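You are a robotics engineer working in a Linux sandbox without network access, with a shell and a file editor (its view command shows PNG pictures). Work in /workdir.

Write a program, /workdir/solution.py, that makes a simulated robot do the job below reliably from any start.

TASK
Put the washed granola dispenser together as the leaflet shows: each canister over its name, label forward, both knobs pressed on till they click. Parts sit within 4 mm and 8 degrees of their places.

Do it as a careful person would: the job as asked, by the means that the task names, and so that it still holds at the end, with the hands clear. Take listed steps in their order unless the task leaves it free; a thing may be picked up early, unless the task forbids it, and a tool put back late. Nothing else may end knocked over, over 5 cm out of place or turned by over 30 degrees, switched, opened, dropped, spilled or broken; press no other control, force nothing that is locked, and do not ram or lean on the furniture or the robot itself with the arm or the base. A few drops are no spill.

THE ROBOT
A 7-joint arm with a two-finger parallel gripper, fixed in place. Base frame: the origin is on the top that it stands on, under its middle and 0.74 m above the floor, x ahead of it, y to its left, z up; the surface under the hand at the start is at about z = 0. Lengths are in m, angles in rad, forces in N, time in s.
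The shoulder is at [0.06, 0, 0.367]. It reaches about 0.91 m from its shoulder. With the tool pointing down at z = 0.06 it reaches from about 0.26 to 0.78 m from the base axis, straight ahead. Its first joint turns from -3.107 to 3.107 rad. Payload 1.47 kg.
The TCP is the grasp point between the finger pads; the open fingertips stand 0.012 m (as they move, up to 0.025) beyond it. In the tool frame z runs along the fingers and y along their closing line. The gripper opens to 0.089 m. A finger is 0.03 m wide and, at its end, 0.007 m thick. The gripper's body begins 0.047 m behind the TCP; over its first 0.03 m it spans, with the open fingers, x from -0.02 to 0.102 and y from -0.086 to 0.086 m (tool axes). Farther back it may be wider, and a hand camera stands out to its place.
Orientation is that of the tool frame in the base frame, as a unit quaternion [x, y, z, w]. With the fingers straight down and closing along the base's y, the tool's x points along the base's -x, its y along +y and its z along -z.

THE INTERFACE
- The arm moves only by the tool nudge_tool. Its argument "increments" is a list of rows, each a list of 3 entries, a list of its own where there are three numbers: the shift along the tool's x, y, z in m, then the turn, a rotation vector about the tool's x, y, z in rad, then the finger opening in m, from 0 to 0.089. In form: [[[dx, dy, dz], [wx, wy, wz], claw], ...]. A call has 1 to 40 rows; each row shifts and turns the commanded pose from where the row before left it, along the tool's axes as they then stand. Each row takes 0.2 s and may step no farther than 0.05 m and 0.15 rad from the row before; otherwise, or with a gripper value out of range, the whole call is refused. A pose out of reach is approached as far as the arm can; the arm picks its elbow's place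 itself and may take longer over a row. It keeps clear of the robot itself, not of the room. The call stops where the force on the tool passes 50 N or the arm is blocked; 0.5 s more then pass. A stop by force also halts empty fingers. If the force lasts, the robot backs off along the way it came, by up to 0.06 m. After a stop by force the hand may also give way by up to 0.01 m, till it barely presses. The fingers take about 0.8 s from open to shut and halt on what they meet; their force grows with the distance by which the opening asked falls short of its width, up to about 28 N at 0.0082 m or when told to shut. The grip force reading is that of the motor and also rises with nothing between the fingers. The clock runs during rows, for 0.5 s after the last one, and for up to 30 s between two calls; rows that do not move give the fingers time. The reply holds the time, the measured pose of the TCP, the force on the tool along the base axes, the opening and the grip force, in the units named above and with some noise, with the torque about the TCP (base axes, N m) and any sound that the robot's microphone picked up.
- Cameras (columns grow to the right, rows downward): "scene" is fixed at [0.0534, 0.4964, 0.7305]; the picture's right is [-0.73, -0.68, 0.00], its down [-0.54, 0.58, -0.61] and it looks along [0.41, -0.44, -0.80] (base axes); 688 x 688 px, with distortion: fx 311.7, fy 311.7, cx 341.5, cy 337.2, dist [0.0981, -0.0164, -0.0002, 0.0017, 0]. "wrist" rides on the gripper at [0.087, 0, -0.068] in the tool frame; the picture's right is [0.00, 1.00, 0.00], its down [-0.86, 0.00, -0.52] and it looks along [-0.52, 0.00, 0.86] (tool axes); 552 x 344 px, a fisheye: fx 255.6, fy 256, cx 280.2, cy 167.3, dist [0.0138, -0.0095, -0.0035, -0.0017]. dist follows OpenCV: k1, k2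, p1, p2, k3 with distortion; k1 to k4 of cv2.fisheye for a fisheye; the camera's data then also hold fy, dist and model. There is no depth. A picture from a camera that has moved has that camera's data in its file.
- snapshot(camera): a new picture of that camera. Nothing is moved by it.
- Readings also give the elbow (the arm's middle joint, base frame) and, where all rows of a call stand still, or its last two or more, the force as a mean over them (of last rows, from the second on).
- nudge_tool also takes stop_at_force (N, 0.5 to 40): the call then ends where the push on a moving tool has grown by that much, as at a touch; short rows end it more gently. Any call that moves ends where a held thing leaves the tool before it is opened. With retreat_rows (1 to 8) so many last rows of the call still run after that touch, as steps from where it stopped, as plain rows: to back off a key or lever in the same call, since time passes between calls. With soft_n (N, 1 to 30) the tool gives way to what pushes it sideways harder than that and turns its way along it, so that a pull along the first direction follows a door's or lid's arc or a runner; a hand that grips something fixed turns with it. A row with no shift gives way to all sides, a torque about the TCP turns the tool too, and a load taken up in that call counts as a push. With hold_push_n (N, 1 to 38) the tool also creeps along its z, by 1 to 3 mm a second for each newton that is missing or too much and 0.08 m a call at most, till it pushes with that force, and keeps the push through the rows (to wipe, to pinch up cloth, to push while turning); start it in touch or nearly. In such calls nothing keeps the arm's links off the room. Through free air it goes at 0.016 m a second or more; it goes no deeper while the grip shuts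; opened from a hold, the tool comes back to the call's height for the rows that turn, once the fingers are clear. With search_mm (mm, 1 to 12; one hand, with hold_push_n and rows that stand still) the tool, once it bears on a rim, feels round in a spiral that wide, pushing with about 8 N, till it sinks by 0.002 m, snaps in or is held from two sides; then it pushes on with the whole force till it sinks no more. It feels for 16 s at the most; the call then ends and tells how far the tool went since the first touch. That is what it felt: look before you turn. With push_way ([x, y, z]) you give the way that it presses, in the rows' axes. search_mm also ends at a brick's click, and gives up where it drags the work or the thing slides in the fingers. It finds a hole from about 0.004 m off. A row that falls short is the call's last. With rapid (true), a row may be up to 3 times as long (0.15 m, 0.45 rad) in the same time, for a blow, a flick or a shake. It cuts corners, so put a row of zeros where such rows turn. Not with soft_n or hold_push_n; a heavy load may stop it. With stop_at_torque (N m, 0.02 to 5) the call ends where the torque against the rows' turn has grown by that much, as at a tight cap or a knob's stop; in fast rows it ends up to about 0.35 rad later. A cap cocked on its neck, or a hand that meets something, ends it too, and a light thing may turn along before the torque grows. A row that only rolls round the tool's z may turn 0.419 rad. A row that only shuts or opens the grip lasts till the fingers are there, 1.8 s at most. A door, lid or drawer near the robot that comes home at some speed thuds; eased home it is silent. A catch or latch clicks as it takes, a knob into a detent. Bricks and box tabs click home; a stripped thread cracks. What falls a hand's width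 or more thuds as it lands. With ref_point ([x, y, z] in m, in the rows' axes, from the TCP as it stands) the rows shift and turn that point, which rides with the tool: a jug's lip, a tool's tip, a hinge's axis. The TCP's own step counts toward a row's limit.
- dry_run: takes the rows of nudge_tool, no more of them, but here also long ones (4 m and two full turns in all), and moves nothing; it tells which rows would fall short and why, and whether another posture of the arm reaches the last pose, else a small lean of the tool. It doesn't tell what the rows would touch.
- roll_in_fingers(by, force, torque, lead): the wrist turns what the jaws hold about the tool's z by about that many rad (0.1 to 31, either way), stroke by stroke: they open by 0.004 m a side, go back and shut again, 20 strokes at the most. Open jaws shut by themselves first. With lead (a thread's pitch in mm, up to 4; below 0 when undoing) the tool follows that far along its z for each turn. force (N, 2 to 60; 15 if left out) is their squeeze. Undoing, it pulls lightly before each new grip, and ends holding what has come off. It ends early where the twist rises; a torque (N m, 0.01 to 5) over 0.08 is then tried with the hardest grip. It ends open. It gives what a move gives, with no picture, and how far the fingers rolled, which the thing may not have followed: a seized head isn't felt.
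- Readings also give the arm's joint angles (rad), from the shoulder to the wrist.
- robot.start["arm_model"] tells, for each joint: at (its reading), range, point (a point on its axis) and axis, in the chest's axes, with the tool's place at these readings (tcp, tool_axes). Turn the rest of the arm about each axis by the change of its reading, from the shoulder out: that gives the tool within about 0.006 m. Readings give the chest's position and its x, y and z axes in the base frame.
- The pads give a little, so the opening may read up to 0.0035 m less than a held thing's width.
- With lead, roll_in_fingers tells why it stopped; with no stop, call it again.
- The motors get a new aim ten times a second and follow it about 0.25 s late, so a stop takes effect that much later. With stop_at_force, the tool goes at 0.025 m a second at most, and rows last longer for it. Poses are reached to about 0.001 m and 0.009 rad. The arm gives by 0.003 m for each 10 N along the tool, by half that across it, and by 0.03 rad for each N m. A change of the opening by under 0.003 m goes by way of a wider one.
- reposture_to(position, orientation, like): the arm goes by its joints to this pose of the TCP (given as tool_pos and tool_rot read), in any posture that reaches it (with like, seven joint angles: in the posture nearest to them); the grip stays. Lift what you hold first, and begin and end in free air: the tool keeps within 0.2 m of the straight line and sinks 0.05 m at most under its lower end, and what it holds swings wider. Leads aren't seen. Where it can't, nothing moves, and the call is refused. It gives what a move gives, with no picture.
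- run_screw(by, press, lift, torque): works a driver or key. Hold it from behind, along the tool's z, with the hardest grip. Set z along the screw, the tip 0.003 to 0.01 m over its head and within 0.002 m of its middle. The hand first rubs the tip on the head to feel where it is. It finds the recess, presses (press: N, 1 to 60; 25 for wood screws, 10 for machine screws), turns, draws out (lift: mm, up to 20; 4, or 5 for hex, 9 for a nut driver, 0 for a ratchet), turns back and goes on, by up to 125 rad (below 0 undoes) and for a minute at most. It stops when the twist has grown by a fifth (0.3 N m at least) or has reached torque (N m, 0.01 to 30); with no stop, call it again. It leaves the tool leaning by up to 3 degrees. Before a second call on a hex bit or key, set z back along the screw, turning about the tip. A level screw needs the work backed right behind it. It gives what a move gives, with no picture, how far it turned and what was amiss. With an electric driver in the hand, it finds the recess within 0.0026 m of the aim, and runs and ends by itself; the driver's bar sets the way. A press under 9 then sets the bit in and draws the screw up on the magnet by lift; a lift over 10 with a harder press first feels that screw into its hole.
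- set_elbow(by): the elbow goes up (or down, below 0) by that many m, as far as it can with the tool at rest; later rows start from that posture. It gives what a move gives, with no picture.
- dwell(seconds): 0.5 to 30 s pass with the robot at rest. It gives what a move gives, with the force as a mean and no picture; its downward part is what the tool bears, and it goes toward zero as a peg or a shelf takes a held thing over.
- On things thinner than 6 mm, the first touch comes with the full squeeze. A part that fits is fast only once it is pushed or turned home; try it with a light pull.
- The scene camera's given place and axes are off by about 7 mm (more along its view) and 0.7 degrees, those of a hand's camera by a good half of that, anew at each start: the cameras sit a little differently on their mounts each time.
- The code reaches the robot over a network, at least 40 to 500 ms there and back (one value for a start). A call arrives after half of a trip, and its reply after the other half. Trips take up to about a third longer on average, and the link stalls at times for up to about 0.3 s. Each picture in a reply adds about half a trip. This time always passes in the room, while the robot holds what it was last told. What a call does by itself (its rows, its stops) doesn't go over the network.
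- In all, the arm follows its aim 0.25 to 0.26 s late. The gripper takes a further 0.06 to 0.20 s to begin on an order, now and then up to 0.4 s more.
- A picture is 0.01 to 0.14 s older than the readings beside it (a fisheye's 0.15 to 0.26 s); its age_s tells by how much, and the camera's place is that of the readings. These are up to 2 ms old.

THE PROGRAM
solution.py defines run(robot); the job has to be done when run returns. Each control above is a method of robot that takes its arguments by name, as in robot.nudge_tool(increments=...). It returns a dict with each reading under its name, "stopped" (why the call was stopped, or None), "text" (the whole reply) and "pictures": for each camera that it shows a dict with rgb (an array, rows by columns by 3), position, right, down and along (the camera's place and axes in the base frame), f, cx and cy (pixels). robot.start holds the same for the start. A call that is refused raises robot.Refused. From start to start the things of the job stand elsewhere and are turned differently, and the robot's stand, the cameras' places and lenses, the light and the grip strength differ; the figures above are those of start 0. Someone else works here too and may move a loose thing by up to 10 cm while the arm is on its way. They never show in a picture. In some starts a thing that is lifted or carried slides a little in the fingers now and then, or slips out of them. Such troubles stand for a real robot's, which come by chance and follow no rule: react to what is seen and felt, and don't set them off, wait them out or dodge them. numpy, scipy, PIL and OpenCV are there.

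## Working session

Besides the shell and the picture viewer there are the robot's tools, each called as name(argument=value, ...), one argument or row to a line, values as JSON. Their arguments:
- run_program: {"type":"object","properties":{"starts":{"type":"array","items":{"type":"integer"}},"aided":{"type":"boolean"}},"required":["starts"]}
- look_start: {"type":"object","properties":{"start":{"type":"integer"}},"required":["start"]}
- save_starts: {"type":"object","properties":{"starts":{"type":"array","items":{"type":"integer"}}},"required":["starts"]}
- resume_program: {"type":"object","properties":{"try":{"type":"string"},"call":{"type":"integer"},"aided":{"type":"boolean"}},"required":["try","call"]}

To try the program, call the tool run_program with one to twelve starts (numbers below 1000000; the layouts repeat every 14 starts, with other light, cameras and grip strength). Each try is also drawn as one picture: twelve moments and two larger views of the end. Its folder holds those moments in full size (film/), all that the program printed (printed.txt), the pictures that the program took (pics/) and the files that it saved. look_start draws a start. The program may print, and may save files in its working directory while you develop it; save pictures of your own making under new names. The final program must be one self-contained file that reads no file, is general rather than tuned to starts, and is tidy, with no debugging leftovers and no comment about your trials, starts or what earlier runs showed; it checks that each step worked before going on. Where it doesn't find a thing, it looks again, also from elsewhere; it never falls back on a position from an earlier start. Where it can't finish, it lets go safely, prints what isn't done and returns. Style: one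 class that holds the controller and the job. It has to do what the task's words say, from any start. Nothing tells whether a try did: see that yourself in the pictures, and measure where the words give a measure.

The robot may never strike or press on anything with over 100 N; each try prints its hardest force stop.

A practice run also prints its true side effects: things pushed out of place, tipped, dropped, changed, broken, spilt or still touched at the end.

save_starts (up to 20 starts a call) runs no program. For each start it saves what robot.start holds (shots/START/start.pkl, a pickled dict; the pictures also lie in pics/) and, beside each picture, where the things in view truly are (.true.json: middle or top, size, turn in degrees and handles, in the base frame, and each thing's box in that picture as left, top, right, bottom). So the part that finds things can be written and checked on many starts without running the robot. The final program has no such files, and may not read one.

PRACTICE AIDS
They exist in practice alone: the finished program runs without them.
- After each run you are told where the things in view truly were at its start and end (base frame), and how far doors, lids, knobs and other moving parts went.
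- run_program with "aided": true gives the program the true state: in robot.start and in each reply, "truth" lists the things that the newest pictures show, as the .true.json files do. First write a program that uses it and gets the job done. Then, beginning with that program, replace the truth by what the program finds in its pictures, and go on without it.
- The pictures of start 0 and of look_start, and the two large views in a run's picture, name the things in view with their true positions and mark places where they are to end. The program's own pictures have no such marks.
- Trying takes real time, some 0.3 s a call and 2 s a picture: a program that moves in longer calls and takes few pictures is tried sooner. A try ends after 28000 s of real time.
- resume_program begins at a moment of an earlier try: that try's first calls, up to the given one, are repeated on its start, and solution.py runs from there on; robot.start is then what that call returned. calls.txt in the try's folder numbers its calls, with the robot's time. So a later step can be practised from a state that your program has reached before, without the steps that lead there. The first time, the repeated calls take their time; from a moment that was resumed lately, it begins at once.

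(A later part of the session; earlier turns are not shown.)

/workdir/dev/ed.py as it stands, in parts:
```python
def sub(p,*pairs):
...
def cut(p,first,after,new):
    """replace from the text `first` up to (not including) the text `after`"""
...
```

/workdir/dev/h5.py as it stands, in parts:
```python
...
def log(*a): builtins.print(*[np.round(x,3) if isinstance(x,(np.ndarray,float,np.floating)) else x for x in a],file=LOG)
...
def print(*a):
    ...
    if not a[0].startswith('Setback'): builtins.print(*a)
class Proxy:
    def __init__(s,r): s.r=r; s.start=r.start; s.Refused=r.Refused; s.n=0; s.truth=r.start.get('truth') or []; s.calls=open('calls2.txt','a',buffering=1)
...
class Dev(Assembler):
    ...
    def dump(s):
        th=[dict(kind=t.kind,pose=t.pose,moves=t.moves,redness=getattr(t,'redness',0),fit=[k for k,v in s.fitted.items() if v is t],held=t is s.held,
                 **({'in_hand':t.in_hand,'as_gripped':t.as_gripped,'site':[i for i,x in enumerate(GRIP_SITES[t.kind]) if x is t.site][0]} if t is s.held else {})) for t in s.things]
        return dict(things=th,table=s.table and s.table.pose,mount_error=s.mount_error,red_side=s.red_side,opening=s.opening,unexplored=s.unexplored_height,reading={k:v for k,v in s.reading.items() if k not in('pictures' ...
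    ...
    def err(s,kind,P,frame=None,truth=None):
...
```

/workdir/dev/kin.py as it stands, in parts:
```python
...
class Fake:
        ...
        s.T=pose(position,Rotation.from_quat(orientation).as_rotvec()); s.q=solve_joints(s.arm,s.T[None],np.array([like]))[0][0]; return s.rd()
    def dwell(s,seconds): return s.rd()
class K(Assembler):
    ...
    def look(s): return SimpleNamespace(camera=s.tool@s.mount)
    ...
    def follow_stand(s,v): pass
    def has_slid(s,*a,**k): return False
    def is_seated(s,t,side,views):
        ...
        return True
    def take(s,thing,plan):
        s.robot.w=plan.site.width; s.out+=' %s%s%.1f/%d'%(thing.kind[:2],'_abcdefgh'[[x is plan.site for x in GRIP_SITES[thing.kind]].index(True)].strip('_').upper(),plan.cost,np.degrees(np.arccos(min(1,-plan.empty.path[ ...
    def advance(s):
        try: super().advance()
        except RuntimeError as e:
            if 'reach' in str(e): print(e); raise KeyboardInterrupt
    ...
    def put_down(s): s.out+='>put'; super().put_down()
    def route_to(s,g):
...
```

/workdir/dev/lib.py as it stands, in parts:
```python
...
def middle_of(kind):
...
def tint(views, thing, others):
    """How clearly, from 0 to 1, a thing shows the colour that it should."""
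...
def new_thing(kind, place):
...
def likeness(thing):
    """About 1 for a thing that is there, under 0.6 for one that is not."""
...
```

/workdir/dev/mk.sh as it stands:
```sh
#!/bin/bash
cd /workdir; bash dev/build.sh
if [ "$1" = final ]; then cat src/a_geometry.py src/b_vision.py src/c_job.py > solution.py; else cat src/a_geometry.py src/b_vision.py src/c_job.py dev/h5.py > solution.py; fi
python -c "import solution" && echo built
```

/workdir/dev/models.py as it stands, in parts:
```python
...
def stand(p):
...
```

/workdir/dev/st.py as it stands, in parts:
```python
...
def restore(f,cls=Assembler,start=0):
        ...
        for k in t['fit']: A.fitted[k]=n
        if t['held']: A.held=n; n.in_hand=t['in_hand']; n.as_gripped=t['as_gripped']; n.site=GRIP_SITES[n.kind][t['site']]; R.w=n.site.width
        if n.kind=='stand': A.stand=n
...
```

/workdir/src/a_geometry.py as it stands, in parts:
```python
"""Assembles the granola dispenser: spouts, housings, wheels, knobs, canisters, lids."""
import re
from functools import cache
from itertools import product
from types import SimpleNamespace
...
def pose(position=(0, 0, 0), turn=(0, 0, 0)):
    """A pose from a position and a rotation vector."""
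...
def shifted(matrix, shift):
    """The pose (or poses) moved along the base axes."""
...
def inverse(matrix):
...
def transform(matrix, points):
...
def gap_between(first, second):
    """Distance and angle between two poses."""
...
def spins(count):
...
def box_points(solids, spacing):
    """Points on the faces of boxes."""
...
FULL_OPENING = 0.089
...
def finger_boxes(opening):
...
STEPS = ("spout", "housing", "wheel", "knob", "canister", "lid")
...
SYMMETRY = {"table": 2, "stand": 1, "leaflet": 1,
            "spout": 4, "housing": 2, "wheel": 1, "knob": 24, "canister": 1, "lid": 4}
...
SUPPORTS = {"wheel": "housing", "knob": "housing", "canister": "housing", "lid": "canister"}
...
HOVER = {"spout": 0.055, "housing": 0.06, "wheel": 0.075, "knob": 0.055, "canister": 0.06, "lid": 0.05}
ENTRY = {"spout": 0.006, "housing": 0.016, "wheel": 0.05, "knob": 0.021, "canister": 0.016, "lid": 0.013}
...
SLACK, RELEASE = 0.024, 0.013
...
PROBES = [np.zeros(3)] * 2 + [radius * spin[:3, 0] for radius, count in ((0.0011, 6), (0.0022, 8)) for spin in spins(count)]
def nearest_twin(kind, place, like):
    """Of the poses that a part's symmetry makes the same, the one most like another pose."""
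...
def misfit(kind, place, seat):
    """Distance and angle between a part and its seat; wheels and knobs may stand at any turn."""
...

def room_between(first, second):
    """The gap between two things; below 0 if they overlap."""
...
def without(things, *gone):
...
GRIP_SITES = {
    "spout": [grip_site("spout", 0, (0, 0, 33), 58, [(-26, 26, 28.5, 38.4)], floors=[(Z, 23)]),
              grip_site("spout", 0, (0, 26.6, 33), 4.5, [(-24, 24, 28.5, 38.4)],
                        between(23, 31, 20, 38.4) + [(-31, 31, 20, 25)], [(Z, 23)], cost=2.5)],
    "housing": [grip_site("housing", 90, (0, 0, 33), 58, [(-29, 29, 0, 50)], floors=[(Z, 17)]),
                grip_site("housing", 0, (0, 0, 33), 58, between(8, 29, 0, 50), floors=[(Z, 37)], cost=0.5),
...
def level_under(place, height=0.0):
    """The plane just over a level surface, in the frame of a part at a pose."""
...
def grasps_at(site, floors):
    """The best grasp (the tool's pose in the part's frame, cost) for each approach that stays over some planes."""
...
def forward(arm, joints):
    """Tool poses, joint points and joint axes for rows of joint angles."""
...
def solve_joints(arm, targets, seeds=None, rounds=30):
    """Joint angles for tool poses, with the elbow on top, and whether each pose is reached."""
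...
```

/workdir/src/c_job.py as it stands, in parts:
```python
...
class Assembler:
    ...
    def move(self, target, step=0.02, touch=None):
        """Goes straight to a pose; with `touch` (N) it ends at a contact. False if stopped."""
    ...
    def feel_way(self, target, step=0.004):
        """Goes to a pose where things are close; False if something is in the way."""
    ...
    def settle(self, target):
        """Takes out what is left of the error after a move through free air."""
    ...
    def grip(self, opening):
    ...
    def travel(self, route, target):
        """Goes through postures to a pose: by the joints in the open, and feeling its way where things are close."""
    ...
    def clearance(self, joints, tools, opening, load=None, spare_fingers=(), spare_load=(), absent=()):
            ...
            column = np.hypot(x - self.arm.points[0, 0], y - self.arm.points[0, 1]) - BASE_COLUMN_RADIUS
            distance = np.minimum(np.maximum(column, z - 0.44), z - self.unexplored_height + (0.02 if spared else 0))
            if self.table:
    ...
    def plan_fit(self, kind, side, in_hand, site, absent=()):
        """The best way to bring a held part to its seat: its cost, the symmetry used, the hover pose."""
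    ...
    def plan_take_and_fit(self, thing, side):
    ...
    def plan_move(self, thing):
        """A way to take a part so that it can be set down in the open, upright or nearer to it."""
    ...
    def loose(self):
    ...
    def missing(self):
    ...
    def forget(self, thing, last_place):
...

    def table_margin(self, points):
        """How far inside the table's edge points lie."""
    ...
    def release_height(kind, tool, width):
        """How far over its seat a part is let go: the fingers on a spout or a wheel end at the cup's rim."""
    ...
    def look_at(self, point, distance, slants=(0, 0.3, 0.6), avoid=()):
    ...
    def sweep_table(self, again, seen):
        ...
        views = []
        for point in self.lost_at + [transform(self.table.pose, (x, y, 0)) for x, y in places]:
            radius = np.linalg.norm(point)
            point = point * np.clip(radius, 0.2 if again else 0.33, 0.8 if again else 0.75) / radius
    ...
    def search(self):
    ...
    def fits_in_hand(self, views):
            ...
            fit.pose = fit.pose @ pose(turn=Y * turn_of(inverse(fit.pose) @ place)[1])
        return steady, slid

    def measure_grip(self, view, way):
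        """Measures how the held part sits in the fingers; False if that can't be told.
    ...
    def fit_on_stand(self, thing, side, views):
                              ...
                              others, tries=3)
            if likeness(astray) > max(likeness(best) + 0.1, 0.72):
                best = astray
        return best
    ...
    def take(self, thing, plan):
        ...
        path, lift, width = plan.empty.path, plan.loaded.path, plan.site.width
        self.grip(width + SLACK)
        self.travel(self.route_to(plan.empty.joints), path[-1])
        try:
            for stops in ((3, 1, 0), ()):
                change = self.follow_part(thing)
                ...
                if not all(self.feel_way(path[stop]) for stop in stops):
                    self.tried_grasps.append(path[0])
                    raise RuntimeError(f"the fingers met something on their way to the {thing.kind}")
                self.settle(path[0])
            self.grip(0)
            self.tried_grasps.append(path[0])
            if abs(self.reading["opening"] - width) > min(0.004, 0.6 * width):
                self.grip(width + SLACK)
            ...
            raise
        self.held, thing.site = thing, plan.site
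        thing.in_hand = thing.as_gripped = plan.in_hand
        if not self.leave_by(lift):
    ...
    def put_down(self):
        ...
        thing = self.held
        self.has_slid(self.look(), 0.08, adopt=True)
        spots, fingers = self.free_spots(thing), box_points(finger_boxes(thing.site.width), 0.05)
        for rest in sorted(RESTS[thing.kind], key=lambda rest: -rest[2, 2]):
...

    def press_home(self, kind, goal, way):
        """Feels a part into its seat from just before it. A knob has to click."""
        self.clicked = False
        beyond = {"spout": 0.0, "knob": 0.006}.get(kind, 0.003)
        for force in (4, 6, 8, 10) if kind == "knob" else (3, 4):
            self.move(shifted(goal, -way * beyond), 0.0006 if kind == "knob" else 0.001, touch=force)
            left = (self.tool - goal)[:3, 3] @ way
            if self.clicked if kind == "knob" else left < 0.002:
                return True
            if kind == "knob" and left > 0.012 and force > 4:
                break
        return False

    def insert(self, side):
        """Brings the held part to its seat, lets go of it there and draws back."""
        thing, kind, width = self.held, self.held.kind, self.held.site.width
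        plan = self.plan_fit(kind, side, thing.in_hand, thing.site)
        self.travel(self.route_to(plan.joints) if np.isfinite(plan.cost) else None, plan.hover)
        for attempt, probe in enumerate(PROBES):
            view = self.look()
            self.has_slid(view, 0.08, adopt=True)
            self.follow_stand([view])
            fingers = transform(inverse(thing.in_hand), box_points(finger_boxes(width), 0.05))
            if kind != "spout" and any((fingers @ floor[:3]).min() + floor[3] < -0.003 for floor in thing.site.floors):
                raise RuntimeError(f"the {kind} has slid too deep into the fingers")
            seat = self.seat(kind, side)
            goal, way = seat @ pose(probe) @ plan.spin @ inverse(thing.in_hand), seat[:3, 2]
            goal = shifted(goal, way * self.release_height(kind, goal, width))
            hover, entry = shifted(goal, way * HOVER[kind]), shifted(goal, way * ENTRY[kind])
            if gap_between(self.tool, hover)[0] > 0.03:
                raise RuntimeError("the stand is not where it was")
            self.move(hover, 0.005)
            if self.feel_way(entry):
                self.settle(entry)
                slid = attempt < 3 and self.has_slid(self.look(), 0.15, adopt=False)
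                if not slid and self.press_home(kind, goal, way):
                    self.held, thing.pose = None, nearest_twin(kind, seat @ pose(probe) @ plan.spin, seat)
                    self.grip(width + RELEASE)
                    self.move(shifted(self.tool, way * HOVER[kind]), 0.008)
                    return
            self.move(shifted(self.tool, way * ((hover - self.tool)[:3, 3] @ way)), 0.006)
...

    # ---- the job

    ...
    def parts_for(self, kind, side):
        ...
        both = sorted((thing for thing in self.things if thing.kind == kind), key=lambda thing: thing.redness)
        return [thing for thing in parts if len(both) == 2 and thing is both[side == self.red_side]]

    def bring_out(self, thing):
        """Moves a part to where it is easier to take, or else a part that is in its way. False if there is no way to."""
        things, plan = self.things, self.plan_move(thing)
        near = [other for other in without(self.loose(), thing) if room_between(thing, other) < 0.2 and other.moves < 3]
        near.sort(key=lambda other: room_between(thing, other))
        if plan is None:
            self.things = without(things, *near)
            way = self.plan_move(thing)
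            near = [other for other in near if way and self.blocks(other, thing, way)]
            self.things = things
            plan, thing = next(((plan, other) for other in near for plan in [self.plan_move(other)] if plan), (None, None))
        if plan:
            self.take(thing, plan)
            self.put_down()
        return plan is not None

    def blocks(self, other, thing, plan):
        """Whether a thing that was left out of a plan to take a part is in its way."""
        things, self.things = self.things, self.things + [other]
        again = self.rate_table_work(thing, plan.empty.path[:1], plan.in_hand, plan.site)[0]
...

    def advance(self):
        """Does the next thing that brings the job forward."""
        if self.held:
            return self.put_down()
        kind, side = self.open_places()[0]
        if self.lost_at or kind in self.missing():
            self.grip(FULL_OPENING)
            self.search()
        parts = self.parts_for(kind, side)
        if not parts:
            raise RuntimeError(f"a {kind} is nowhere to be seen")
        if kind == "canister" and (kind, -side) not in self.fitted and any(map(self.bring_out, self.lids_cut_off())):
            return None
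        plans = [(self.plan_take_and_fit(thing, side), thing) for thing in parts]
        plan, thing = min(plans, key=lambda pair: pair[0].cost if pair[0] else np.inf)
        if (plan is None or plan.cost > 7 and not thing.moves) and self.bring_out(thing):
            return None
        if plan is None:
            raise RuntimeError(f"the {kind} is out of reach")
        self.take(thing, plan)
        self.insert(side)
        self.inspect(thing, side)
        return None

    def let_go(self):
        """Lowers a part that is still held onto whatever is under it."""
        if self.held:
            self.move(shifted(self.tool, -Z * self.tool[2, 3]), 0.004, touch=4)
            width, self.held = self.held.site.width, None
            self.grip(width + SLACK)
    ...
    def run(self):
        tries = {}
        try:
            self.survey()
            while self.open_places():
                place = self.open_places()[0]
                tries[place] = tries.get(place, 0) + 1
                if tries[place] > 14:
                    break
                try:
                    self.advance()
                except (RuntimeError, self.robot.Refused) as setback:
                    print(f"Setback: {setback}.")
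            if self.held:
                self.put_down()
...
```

```bash
cd /workdir/dev; python - <<'EOF'
from ed import *
sub('c','thing.in_hand = thing.as_gripped = plan.in_hand','thing.in_hand = plan.in_hand',
'''        return steady, slid

''','''        steady.pose = shifted(steady.pose, (place - steady.pose)[:3, 3] / 2)
        return steady, slid

''',
'''        self.has_slid(self.look(), 0.08, adopt=True)
        spots,''','''        self.measure_grip(self.look(), Z)
        spots,''',
'''        self.grip(width + SLACK)
        self.travel(self.route_to(plan.empty.joints), path[-1])
        try:
''','''        self.tried_grasps.append(path[0])
        self.grip(width + SLACK)
        self.travel(self.route_to(plan.empty.joints), path[-1])
        try:
''',
'''                    self.tried_grasps.append(path[0])
                    raise RuntimeError(f"the fingers met''','''                    raise RuntimeError(f"the fingers met''',
'''            self.grip(0)
            self.tried_grasps.append(path[0])
''','''            self.grip(0)
''',
'''        self.held, thing.site = thing, plan.site
''','''        self.unfit(thing)
        self.held, thing.site = thing, plan.site
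''',
'''    def table_margin(self, points):''','''    def unfit(self, thing):
        self.fitted = {place: part for place, part in self.fitted.items() if part is not thing}

    def table_margin(self, points):''',
'''            if likeness(astray) > max(likeness(best) + 0.1, 0.72):
''','''            if rolls:
                astray.score *= tint(views, astray, others)
            if likeness(astray) > max(likeness(best) + 0.1, 0.72):
''')
cut('c','    def press_home(','    # ---- the job','''    def press_home(self, kind, goal, way):
        """Feels a part into its seat from just before it. A knob has to click; a wheel sinks the last bit."""
        self.clicked = False
        beyond = {"spout": 0.0, "wheel": 0.0, "knob": 0.006}.get(kind, 0.003)
        for force in (4, 6, 8, 10) if kind == "knob" else (3, 4):
            self.move(shifted(goal, -way * beyond), 0.0006 if kind == "knob" else 0.001, touch=force)
            left = (self.tool - goal)[:3, 3] @ way
            if self.clicked if kind == "knob" else left < 0.002:
                return True
            if kind == "knob" and left > 0.012 and force > 4:
                return False
        if kind == "knob":
            self.move(shifted(self.tool, way * 0.003), 0.001)
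            return not self.feel_way(shifted(self.tool, way * 0.015), 0.001)
        return kind == "wheel" and left < 0.006

    def insert(self, side):
        """Brings the held part to its seat, lets go of it there and draws back."""
        thing, kind, width = self.held, self.held.kind, self.held.site.width
        plan = self.plan_fit(kind, side, thing.in_hand, thing.site)
        self.travel(self.route_to(plan.joints) if np.isfinite(plan.cost) else None, plan.hover)
        for attempt, probe in enumerate(PROBES[:4] if kind == "knob" and not thing.moves else PROBES):
            view = self.look()
            self.follow_stand([view])
            seat = self.seat(kind, side)
            if not self.measure_grip(view, seat[:3, 2]):
                raise RuntimeError(f"the {kind} does not sit as it should in the fingers")
            fingers = transform(inverse(thing.in_hand), box_points(finger_boxes(width), 0.05))
            if kind != "spout" and any((fingers @ floor[:3]).min() + floor[3] < -0.003 for floor in thing.site.floors):
                raise RuntimeError(f"the {kind} has slid too deep into the fingers")
            goal, way = seat @ pose(probe) @ plan.spin @ inverse(thing.in_hand), seat[:3, 2]
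            goal = shifted(goal, way * self.release_height(kind, goal, width))
            hover, entry = shifted(goal, way * HOVER[kind]), shifted(goal, way * ENTRY[kind])
            if gap_between(self.tool, hover)[0] > 0.03:
                raise RuntimeError("the stand is not where it was")
            self.move(hover, 0.005)
            if self.feel_way(entry):
                self.settle(entry)
                if not (attempt < 3 and self.has_slid()) and self.press_home(kind, goal, way):
                    self.held, thing.pose = None, nearest_twin(kind, seat @ pose(probe) @ plan.spin, seat)
                    self.unchecked = [(thing, side)]
                    self.grip(width + RELEASE)
                    self.move(shifted(self.tool, way * HOVER[kind]), 0.008)
                    return
            if attempt and kind != "spout":
                self.unchecked = [(self.fitted[STEPS[STEPS.index(kind) - 1], side], side)]
            self.move(shifted(self.tool, way * ((hover - self.tool)[:3, 3] @ way)), 0.006)
        raise RuntimeError(f"the {kind} would not go in")

    def inspect(self, thing, side):
        """Checks a part on the stand from two sides, in doubt from four, and measures the part that carries it."""
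        kind, views = thing.kind, [self.look()]
        top = transform(thing.pose, middle_of(kind)) + Z * middle_of(kind)[2]
        for count in (1, 2):
            for _ in range(count):
                views += self.look_at(top, 0.22, (0.3, 0, 0.6), views)
            self.follow_stand(views)
            if kind in ("wheel", "knob", "lid"):
                support = self.fitted[SUPPORTS[kind], side]
                fit = self.fit_on_stand(support, side, views)
                if likeness(fit) > 0.8:
                    support.pose = fit.pose
            fit = self.fit_on_stand(thing, side, views)
            if likeness(fit) > 0.8:
                break
        seat, self.unchecked = self.seat(kind, side), []
        self.unfit(thing)
        self.things = without(self.things, thing)
        if likeness(fit) < 0.7:
            self.forget(thing, seat)
            raise RuntimeError(f"no {kind} is seen in its place")
        thing.pose = nearest_twin(kind, fit.pose, seat)
        self.things.append(thing)
        distance, angle = misfit(kind, thing.pose, seat)
        if distance > 0.004 or angle > 0.1:
            raise RuntimeError(f"the {kind} does not sit in its place")
        self.fitted[kind, side] = thing

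''')
cut('c','    def bring_out(','    def blocks(','''    def bring_out(self, thing):
        """Moves a part to where it is easier to take, or else a part that is in its way. False if there is no way to."""
        things, plan = self.things, self.plan_move(thing)
        near = [other for other in without(self.loose(), thing) if room_between(thing, other) < 0.2 and other.moves < 3]
        near.sort(key=lambda other: room_between(thing, other))
        near += [part for (kind, side), part in self.fitted.items()
                 if kind == "canister" and thing.kind == "lid" and ("lid", side) not in self.fitted]
        if plan is None:
            self.things = without(things, *near)
            way = self.plan_move(thing)
            near = [other for other in near if way and self.blocks(other, thing, way)]
            self.things = things
            plan, thing = next(((plan, other) for other in near for plan in [self.plan_move(other)] if plan), (None, None))
        if plan:
            self.take(thing, plan)
            self.put_down()
        return plan is not None

''')
cut('c','    def advance(','    def let_go(','''    def advance(self):
        """Does the next thing that brings the job forward."""
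        if self.held:
            return self.put_down()
        if self.unchecked:
            return self.inspect(*self.unchecked[0])
        kind, side = self.open_places()[0]
        if self.lost_at or kind in self.missing():
            self.grip(FULL_OPENING)
            self.search()
        if kind in self.missing() and kind != "canister" and not self.parts_for(kind, side):
            return self.inspect(new_thing(kind, self.seat(kind, side)), side)
        parts = self.parts_for(kind, side)
        if not parts:
            raise RuntimeError(f"a {kind} is nowhere to be seen")
        if kind == "canister" and any(map(self.bring_out, self.lids_cut_off())):
            return None
        plans = [(self.plan_take_and_fit(thing, side), thing) for thing in parts]
        plan, thing = min(plans, key=lambda pair: pair[0].cost if pair[0] else np.inf)
        if (plan is None or plan.cost > 7 and not thing.moves) and self.bring_out(thing):
            return None
        if plan is None:
            self.mirages.append(thing.pose[:3, 3])
            self.forget(thing, thing.pose)
            raise RuntimeError(f"the {kind} is out of reach")
        self.take(thing, plan)
        return self.insert(side)

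''')
sub('c','''            while self.open_places():
                place = self.open_places()[0]
                tries[place] = tries.get(place, 0) + 1
                if tries[place] > 14:
                    break
                try:
                    self.advance()
                except (RuntimeError, self.robot.Refused) as setback:
                    print(f"Setback: {setback}.")
''','''            while self.open_places() and max(setbacks.values(), default=0) < 8 and sum(tries.values()) < 70:
                place = self.open_places()[0]
                tries[place] += 1
                try:
                    self.advance()
                except (RuntimeError, self.robot.Refused) as setback:
                    print(f"Setback: {setback}.")
                    setbacks[place] += 1
''','        tries = {}\n','        tries, setbacks = Counter(), Counter()\n')
sub('a','import re\n','import re\nfrom collections import Counter\n')
# harness
sub('h',"'as_gripped':t.as_gripped,","'as_gripped':t.in_hand,")
cut('h','    def has_slid(','    def take(','''    def fits_in_hand(s,views):
        r=super().fits_in_hand(views); T=views[0].tool if len(views)==1 else s.tool; B=T@inverse(views[0].tool)
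        log('  ',s.tag,'hand',len(views),*['%s %.2f %s'%(n,likeness(f),s.err(f.kind,B@f.pose,T).split(' yaw')[0]) for n,f in zip(('steady','slid'),r)],'shift',np.round(1000*(inverse(T)@B@r[1].pose-s.held.in_hand)[:3,3],1),'turn',np.round(np.degrees(gap_between(r[0].pose,r[1].pose)[1]),1)); return r
    def fit_on_stand(s,t,side,views):
        r=super().fit_on_stand(t,side,views); d,a=misfit(t.kind,r.pose,s.seat(t.kind,side))
        log('  ',s.tag,'seated',t.kind,d<0.004 and a<0.1 and likeness(r)>0.8,'misfit',1000*d,np.degrees(a),s.err(t.kind,r.pose,s.stand.pose),'like',likeness(r),len(views)); return r
''')
sub('h',"            s.n+=1\n            try:","            s.n+=1\n            if s.n>CAP: raise KeyError('call cap')\n            try:","class Proxy:","CAP=1250\nclass Proxy:",
"    def advance(s):\n","    def advance(s):\n        log('ADV',s.robot.n)\n")
cut('k','    def has_slid(','    def take(','''    def has_slid(s): return False
    def measure_grip(s,*a): return True
    def fit_on_stand(s,t,side,views):
        if len(views)<2: s.out+='(noview)'
        f=new_thing(t.kind,t.pose); f.score=1; return f
''')
sub('k',"def dwell","def snapshot(s,camera): pass\n    def dwell")
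EOF
bash mk.sh; (python kin.py 0 1 2 3 4 5 6 > o0.txt 2>&1 & python kin.py 7 8 9 10 11 12 13 > o1.txt 2>&1; wait); cat o0.txt o1.txt
```

```text
built
0  sp0.8/0 sp1.0/8 ho0.4/0 hoB1.6/0 wh1.0/15 wh1.6/15 kn1.6/56 kn3.4/24 caC1.0/15 ca0.7/0 liA0.8/16 liA1.7/40 {'The dispenser is put together.': 1} bad 1 13s
1  sp0.8/0 sp0.9/0 ho0.5/7 ho1.0/15 wh1.0/16 wh1.3/7 kn1.7/56 kn3.2/15 caC1.6/0>put li4.7/40>put caA0.7/0 ca0.9/0 li1.1/32 li1.6/15 {'The dispenser is put together.': 1} bad 0 28s
2  sp0.8/0 sp1.0/0 ho0.4/0 ho1.5/15 wh1.0/16 wh1.2/15 kn1.7/48 kn3.8/32 caA0.8/7 ca0.7/0 liC1.0/15 li2.3/48 {'The dispenser is put together.': 1} bad 0 15s
3  sp0.8/0 sp0.8/0 ho0.6/8 ho0.8/7 wh1.0/15 whB1.6/19 kn1.7/48 kn1.7/55 caC0.7/0 ca0.7/0 liA0.9/15 liB1.2/32 {'The dispenser is put together.': 1} bad 0 14s
4  sp0.8/0 sp1.3/15 ho0.5/7 ho2.0/24 wh1.0/7 wh1.1/8 kn1.8/48 kn2.1/48 li3.8/32>put caA0.7/0 ca1.6/15 liB0.2/0 liC0.5/15 {'The dispenser is put together.': 1} bad 1 22s
5  sp1.0/0 ho3.4/7>put spA8.3/40>put sp1.2/7 ho0.4/0 ho0.6/7 wh1.0/15 whC3.1/34 kn2.3/48 kn4.3/31 caC0.7/0 caC0.8/0 li0.3/7 liC0.7/15 {'The dispenser is put together.': 1} bad 1 28s
6  sp0.8/0 sp1.0/7 ho0.5/7 ca2.0/0>put hoB2.8/15 wh1.0/15 wh1.2/15 kn2.4/47 ca4.8/0>put kn1.8/48 liB3.9/24>put ca0.7/0 ca0.7/0 liB0.3/7 li1.4/24 {'The dispenser is put together.': 1} bad 1 46s
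7  sp0.9/0 sp3.1/24 ho0.4/0 ho0.4/0 wh1.0/15 whA1.6/19 kn1.7/56 kn3.8/32 liA3.2/32>put caA1.3/15 caA0.7/0 liB0.1/0 liA0.7/15 {'The dispenser is put together.': 1} bad 0 19s
8  sp0.9/0 sp1.4/15 ho0.4/0 ho3.7/40 wh1.0/15 whB2.8/17 kn1.8/47 kn3.6/15 ca1.4/24 ca0.8/7 liB1.3/24 liA1.9/40 {'The dispenser is put together.': 1} bad 0 19s
9  sp0.8/0 sp1.0/7 ho0.4/0 ho1.0/15 wh1.0/15 whD2.4/34 kn1.8/48 kn2.2/48 liC2.8/32>put li4.0/48>put caA0.7/0 ca0.7/0 liA0.1/0 liC0.5/15 {'The dispenser is put together.': 1} bad 1 19s
10  sp0.8/0 sp1.0/8 ho0.5/8 hoB1.5/0 wh1.0/15 whB1.7/19 kn1.8/48 kn2.5/40 liB3.1/32>put caC0.7/0 ca1.0/15 liC0.2/0 liB0.3/7 {'The dispenser is put together.': 1} bad 0 23s
11  sp1.0/7 sp1.0/7 ho1.3/7 hoB4.5/24 wh1.0/16 whD2.8/34 kn2.2/48 kn3.8/32 caA0.7/0 ca0.7/0 li0.5/15 liC2.5/31 {'The dispenser is put together.': 1} bad 0 13s
12  sp1.0/0 sp1.2/7 ho2.0/40 hoC6.5/24 wh1.0/15 whD2.4/34 kn2.0/48 kn4.2/32 caA0.7/0 ca0.7/0 li0.3/7 liC1.0/16 {'The dispenser is put together.': 1} bad 0 16s
13  sp0.8/0 sp0.9/0 ho0.7/8 hoB1.5/0 wh1.0/15 whB1.6/19 kn1.7/56 kn2.1/48 liA4.4/31>put caB0.7/0 caC0.8/7 liC0.3/7 liA1.4/24 {'The dispenser is put together.': 1} bad 0 21s
```

```bash
cd /workdir/dev; python - <<'EOF'
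from ed import *
sub('c','''        if kind in self.missing() and kind != "canister" and not self.parts_for(kind, side):
            return self.inspect(new_thing(kind, self.seat(kind, side)), side)
        parts = self.parts_for(kind, side)
        if not parts:
            raise RuntimeError(f"a {kind} is nowhere to be seen")
''','''        if kind in self.missing():
            side = self.random.choice([at for name, at in self.open_places() if name == kind])
            thing = new_thing(kind, self.seat(kind, side))
            thing.redness = np.inf if side == self.red_side else -np.inf
            return self.inspect(thing, int(side))
''',
'''        plans = [(self.plan_take_and_fit(thing, side), thing) for thing in parts]
''','''        plans = [(self.plan_take_and_fit(thing, side), thing) for thing in self.parts_for(kind, side)]
''',
'''if len(both) == 2 and thing is both[side == self.red_side]]''','''if thing is both[side == self.red_side]] or parts''',
'''                if likeness(fit) > 0.8:
                    support.pose = fit.pose
''','''                if likeness(fit) > 0.8 and is_seated(fit, self.seat(fit.kind, side)):
                    support.pose = fit.pose
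''',
'''        distance, angle = misfit(kind, thing.pose, seat)
        if distance > 0.004 or angle > 0.1:
''','''        if not is_seated(thing, seat):
''',
'''        for point in self.lost_at + [transform(self.table.pose, (x, y, 0)) for x, y in places]:
''','''        jitter = self.random.uniform(-0.04, 0.04, (len(places), 2)) * (again or bool(self.lost_at))
        for point in self.lost_at + [transform(self.table.pose, (x, y, 0)) for x, y in places + jitter]:
''')
sub('a','''def room_between(''','''def is_seated(thing, seat):
    distance, angle = misfit(thing.kind, thing.pose, seat)
    return distance < 0.004 and angle < 0.1


def room_between(''')
EOF
bash mk.sh; ls ../runs/015_start26/s0*.pkl | tail -2; cat > u7.py <<'EOF'
from st import *
from t9 import parts
A=restore(sys.argv[1]); h=min([t for t in A.loose() if t.kind==sys.argv[2]],key=lambda t:np.linalg.norm(t.pose[:3,3]-np.array(list(map(float,sys.argv[3:5]))+[0])))
print(h.pose,[(t.kind,t.pose[:3,3]) for t in A.things if t is not h and room_between(t,h)<0.1]); t0=time.time(); p=A.plan_move(h); print('move',p and p.cost,time.time()-t0)
for n,site in enumerate(GRIP_SITES[h.kind]):
    T=np.array([P@g for P in h.pose@np.array(spins(SYMMETRY[h.kind])) for g,c in grasps_at(site,[level_under(P)])])
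    if not len(T): continue
    q,ok=solve_joints(A.arm,T); o=parts(A,q,T,site.width+SLACK,h); M=np.array(list(o.values())); names=list(o)
    for j in np.argsort(-np.where(ok,M.min(0),-1+M.min(0)))[:2]:
        print(' site',n,ok[j],'z',T[j,:3,2],'x',T[j,:3,0],q[j],[(names[a],int(1000*M[a,j])) for a in np.argsort(M[:,j])[:3]])
EOF
python u7.py $(ls ../runs/015_start26/s0*.pkl | tail -1) wheel 0.13 0.04; python iv.py 0 2 015_start26:49,50
```

```text
built
../runs/015_start26/s0299.pkl
../runs/015_start26/s0324.pkl
[[-0.6   0.8   0.    0.14]
 [-0.8  -0.6   0.    0.03]
 [ 0.    0.    1.    0.02]
 [ 0.    0.    0.    1.  ]] [('knob', array([0.14, 0.07, 0.  ]))]
move None 0.0810234546661377
 site 0 True z [ 0.52 -0.38 -0.77] x [-0.61  0.46 -0.64] [ 1.79  0.39  0.    3.01 -0.99  0.53  0.34] [('palm-col', -50), ('arm-ped', -35), ('palm-ped', -34)]
 site 0 True z [ 0.52 -0.38 -0.77] x [ 0.61 -0.46  0.64] [ 1.79  0.39  0.    3.01 -0.99  0.53 -2.81] [('palm-col', -50), ('arm-ped', -35), ('fing-ped', -30)]
 site 1 True z [ 0.47 -0.61 -0.64] x [-0.67  0.22 -0.71] [ 1.79  0.48  0.    2.86 -0.53  0.71 -0.28] [('palm-col', -36), ('palm-ped', -35), ('fing-ped', -30)]
 site 1 True z [ 0.47 -0.61 -0.64] x [ 0.67 -0.22  0.71] [ 1.79  0.48  0.    2.86 -0.53  0.71  2.86] [('palm-col', -36), ('palm-ped', -30), ('fing-ped', -30)]
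 site 2 True z [ 0.66 -0.19 -0.73] x [ 0.5  -0.62  0.61] [ 2.12  0.4   0.    3.03 -1.03  0.57 -2.3 ] [('arm-ped', -68), ('palm-col', -64), ('palm-ped', -36)]
 site 2 True z [ 0.66 -0.19 -0.73] x [-0.5   0.62 -0.61] [ 2.12  0.4   0.    3.03 -1.03  0.57  0.84] [('arm-ped', -68), ('palm-col', -56), ('palm-ped', -36)]
 site 3 True z [-0.63 -0.17 -0.76] x [-0.6   0.73  0.34] [ 0.6   0.34  0.    2.93  0.4   0.59 -2.19] [('fing-ped', -29), ('palm-ped', -24), ('palm-col', -23)]
 site 3 True z [-0.63 -0.17 -0.76] x [ 0.6  -0.73 -0.34] [0.6  0.34 0.   2.93 0.4  0.59 0.95] [('fing-ped', -29), ('palm-ped', -24), ('palm-col', -23)]
 site 4 True z [ 0.76 -0.64  0.09] x [-0.42 -0.38  0.82] [ 2.18  1.17  0.    2.25 -0.26  1.4  -2.48] [('arm-ped', -78), ('arm-tab', -48), ('palm-tab', -45)]
 site 4 True z [ 0.76 -0.64  0.09] x [ 0.42  0.38 -0.82] [ 2.18  1.17  0.    2.24 -0.26  1.4   0.67] [('palm-tab', -81), ('arm-ped', -78), ('arm-tab', -48)]
 site 7 True z [-0.52  0.38 -0.77] x [ 0.61 -0.46 -0.64] [-0.17  0.39  0.    2.91  0.58  0.56 -0.14] [('fing-col', -21), ('palm-ped', -16), ('fing-ped', -6)]
 site 7 True z [-0.6   0.44 -0.67] x [ 0.54 -0.4  -0.74] [-0.25  0.49  0.    2.8   0.45  0.7  -0.09] [('fing-col', -21), ('palm-tab', -14), ('palm-ped', -10)]
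```

View /workdir/v/a.png

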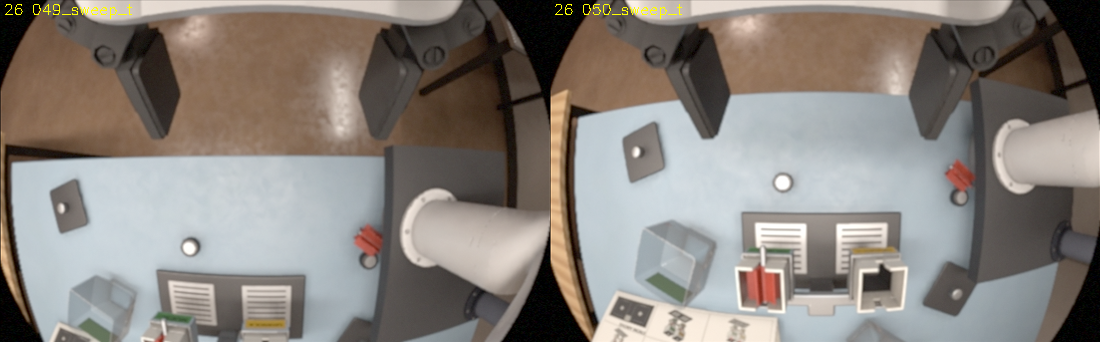

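```bash
cd /workdir/dev; python - <<'EOF'
from ed import *
sub('c','''np.maximum(column, z - 0.44)''','''np.maximum(column, np.abs(z - 0.27) - 0.17)''')
sub('h',"n.as_gripped" if False else "CAP=1250","CAP=1150")
EOF
sed -i 's/ n.as_gripped=t\[.as_gripped.\];/ n.as_gripped=t["as_gripped"];/' st.py; bash mk.sh; python kin.py 5
```

```text
built
5  sp1.0/0 ho3.4/7>put spA8.3/40>put sp1.2/7 ho0.4/0 ho0.6/7 wh1.0/15 whC3.1/34 kn2.3/48 kn4.2/31 caC0.7/0 caC0.8/0 li0.3/7 liC0.7/15 {'The dispenser is put together.': 1} bad 1 27s
```

run_program(
  starts=[16,20,25,26,23,17,18,24,27,29,31,32],
  aided=true,
)

```text
start 16: the simulator could not run this start; take another

start 20: the simulator could not run this start; take another

start 25: the simulator could not run this start; take another

start 26: the simulator could not run this start; take another

start 23: the simulator could not run this start; take another

start 17: the simulator could not run this start; take another

start 18: the simulator could not run this start; take another

start 24: the simulator could not run this start; take another

start 27: the simulator could not run this start; take another

start 29: the simulator could not run this start; take another

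start 31: the simulator could not run this start; take another

start 32: the simulator could not run this start; take another
```

```bash
cd /workdir; df -h . /tmp | cat; free -m; ps aux --sort=-%mem | head -8 | cut -c1-160; ls runs | tail -5; du -sh runs; time python -c "import solution"
```

```text
Filesystem      Size  Used Avail Use% Mounted on
/dev/vda        252G  3.0G   79G   4% /
/dev/vda        252G  3.0G   79G   4% /
               total        used        free      shared  buff/cache   available
Mem:            3991         368        3418          13         439        3623
Swap:              0           0           0
USER       PID %CPU %MEM    VSZ   RSS TTY      STAT START   TIME COMMAND
root         1  0.4  0.3  67928 13588 ?        S<Ll 16:43   1:30 /process_api --firecracker-init --addr 0.0.0.0:2024 --max-ws-buffer-size 32768 --block-local-co
agent      501  0.0  0.1   6076  5128 ?        Ss   16:43   0:00 bash /dev/fd/3
agent     5023  0.0  0.1   7112  4224 ?        R    21:55   0:00 ps aux --sort=-%mem
agent     5016  0.0  0.0   6076  3328 ?        S    21:55   0:00 bash /dev/fd/3
agent     5025  0.0  0.0   7696  3324 ?        S    21:55   0:00 cut -c1-160
agent     5024  0.0  0.0   7696  3288 ?        S    21:55   0:00 head -8
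016_start26
016_start27
016_start29
016_start31
016_start32
1.6G	runs
real	0m3.319s
user	0m3.985s
sys	0m1.028s
```

```bash
cd /workdir; for d in runs/016_*; do echo "$d: $(ls $d | wc -l) files; $(tail -n1 $d/calls2.txt 2>/dev/null | cut -c1-70)"; done; ls -la --time-style=full-iso runs/016_start16 | tail -4; tail -n 3 runs/016_start16/printed.txt; W=600 bash dev/sum.sh runs/016_start16 runs/016_start25
```

```text
runs/016_start16: 93 files; 435 reposture_to 0 None travel/insert/advance/advance/run t 698.7 [0.5
runs/016_start17: 92 files; 431 dwell 0 None look/<lambda>/follow_part/follow_part/take t 649.1 [0
runs/016_start18: 89 files; 419 dwell 0 None look/<lambda>/follow_part/follow_part/take t 632.2 [0
runs/016_start20: 92 files; 432 nudge_tool 3 None grip/advance/advance/run/run t 653.2 [0.5128, 0.
runs/016_start23: 80 files; 389 dwell 0 None look/<lambda>/insert/advance/advance t 620.6 [0.522, 
runs/016_start24: 93 files; 415 reposture_to 0 None travel/look_at/sweep_table/search/search t 633
runs/016_start25: 88 files; 400 dwell 0 None look/<lambda>/follow_part/follow_part/take t 711.6 [0
runs/016_start26: 82 files; 381 nudge_tool 7 None move/insert/advance/advance/run t 608.1 [0.3273,
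runs/016_start27: 88 files; 431 dwell 0 None look/<lambda>/measure_grip/insert/advance t 643.5 [0.
runs/016_start29: 93 files; 436 dwell 0 None look/<lambda>/follow_part/follow_part/take t 678.6 [0
runs/016_start31: 82 files; 377 dwell 0 None look/<lambda>/has_slid/insert/advance t 631.5 [0.4293
runs/016_start32: 88 files; 391 nudge_tool 4 None move/leave_by/take/take/advance t 657.6 [0.4097,
-rw-r--r--  1 agent agent   4308 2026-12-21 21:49:31.369008019 +0000 s0368.pkl
-rw-r--r--  1 agent agent   4358 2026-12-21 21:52:24.069619871 +0000 s0406.pkl
-rw-r--r--  1 agent agent   4320 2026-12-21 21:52:36.746737110 +0000 s0412.pkl
-rw-r--r--  1 agent agent 104689 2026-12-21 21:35:08.344188219 +0000 solution.py
== runs/016_start16
SURVEY t 75.8 cpu 41.108 pics 15 red -1 missing []; sp0.8/0@47 sp1.0/0@85 ho0.4/0@130 ho1.5/15@170 [press 2.3] wh1.0/15@229 wh1.2/15@283 kn1.7/48@325 kn3.8/32@368 ca0.8/7@412 

== runs/016_start25
SURVEY t 103.3 cpu 44.259 pics 15 red -1 missing []; sp1.0/7@51 sp1.0/7@100 ho1.2/0@143 [press 3.3] [press 2.2] [press 6.6] ho4.5/24@219 wh1.0/15@268 wh2.8/34@308 {the wheel is not where it was.} [search] wh3.0/34@349 {the wheel slipped out of the fingers.} [search] wh2.7/15@396 
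```

```bash
cd /workdir; W=900 bash dev/sum.sh runs/016_* | sed 's/SURVEY.*missing//'; grep -c Traceback runs/016*/log.txt | grep -v ':0'
```

```text
== runs/016_start16
 []; sp0.8/0@47 sp1.0/0@85 ho0.4/0@130 ho1.5/15@170 [press 2.3] wh1.0/15@229 wh1.2/15@283 kn1.7/48@325 kn3.8/32@368 ca0.8/7@412 

== runs/016_start17
 []; sp0.8/0@50 {the spout is not where it was.} sp0.8/0@65 sp0.8/0@113 ho0.6/7@162 ho0.8/7@203 wh1.0/15@248 wh1.6/19@291 kn1.7/48@333 kn1.7/56@377 ca0.7/0@418 

== runs/016_start18
 []; sp0.8/0@48 sp1.3/15@91 ho0.5/7@136 ho1.9/24@179 wh1.0/7@222 wh1.1/7@266 kn1.8/48@307 kn2.1/48@344 [refused] li3.6/32@390 {the lid is not where it was.} ca3.0/0@407 

== runs/016_start20
 []; sp0.8/0@50 {the spout slipped out of the fingers.} [search] sp0.8/0@96 sp1.0/7@154 ho0.5/7@197 [press 6.5] ca1.9/0@247 >put ho2.7/15@279 wh1.0/15@323 wh1.2/15@362 kn2.4/48@406 {the knob slipped out of the fingers.} [search] 

== runs/016_start23
 []; sp0.8/0@50 sp1.0/7@93 {the spout is not where it was.} sp0.8/0@110 ho0.4/0@150 ho1.0/15@192 [press 3.0] [press 9.5] wh1.0/15@271 wh2.4/34@314 kn1.8/56@362 [refused] 

== runs/016_start24
 []; sp0.8/0@48 sp1.0/7@88 ho0.5/7@126 ho1.5/0@167 wh1.0/15@207 wh1.7/19@251 kn1.7/56@294 kn2.6/39@335 [refused] li3.0/32@386 {the lid is not where it was.} [search] 

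== runs/016_start25
 []; sp1.0/7@51 sp1.0/7@100 ho1.2/0@143 [press 3.3] [press 2.2] [press 6.6] ho4.5/24@219 wh1.0/15@268 wh2.8/34@308 {the wheel is not where it was.} [search] wh3.0/34@349 {the wheel slipped out of the fingers.} [search] wh2.7/15@396 

== runs/016_start26
 []; sp1.0/0@53 sp1.2/7@90 ho2.0/40@133 ho6.5/24@173 wh1.0/15@219 wh2.4/34@255 kn2.0/48@292 [refused] kn4.2/32@339 [refused] 

== runs/016_start27
 []; sp0.8/0@57 sp0.9/0@100 ho0.7/7@143 ho1.5/0@188 wh1.0/15@229 [press 42.2] [press 42.3] wh1.6/19@298 kn1.7/56@342 [refused] kn2.1/48@389 [refused] 

== runs/016_start29
 []; sp0.8/0@48 sp0.9/0@91 ho0.5/7@139 ho1.0/15@173 wh1.0/15@215 wh1.3/7@259 kn1.7/48@307 kn3.2/15@350 ca1.6/0@389 >put li4.6/40@423 

== runs/016_start31
 []; sp0.8/0@48 sp0.8/0@91 ho0.6/7@139 ho0.8/7@180 wh1.0/15@217 wh1.6/19@259 kn1.7/48@297 kn1.7/56@344 

== runs/016_start32
 []; sp0.8/0@50 sp1.3/15@93 ho0.5/7@150 ho2.0/24@185 wh1.0/7@226 {the fingers met something on their way to the wheel.} wh1.1/7@236 wh1.8/19@280 {the wheel is not where it was.} wh1.9/17@285 kn1.8/48@327 {the knob slipped out of the fingers.} [search] kn1.9/48@369 [refused] 
```

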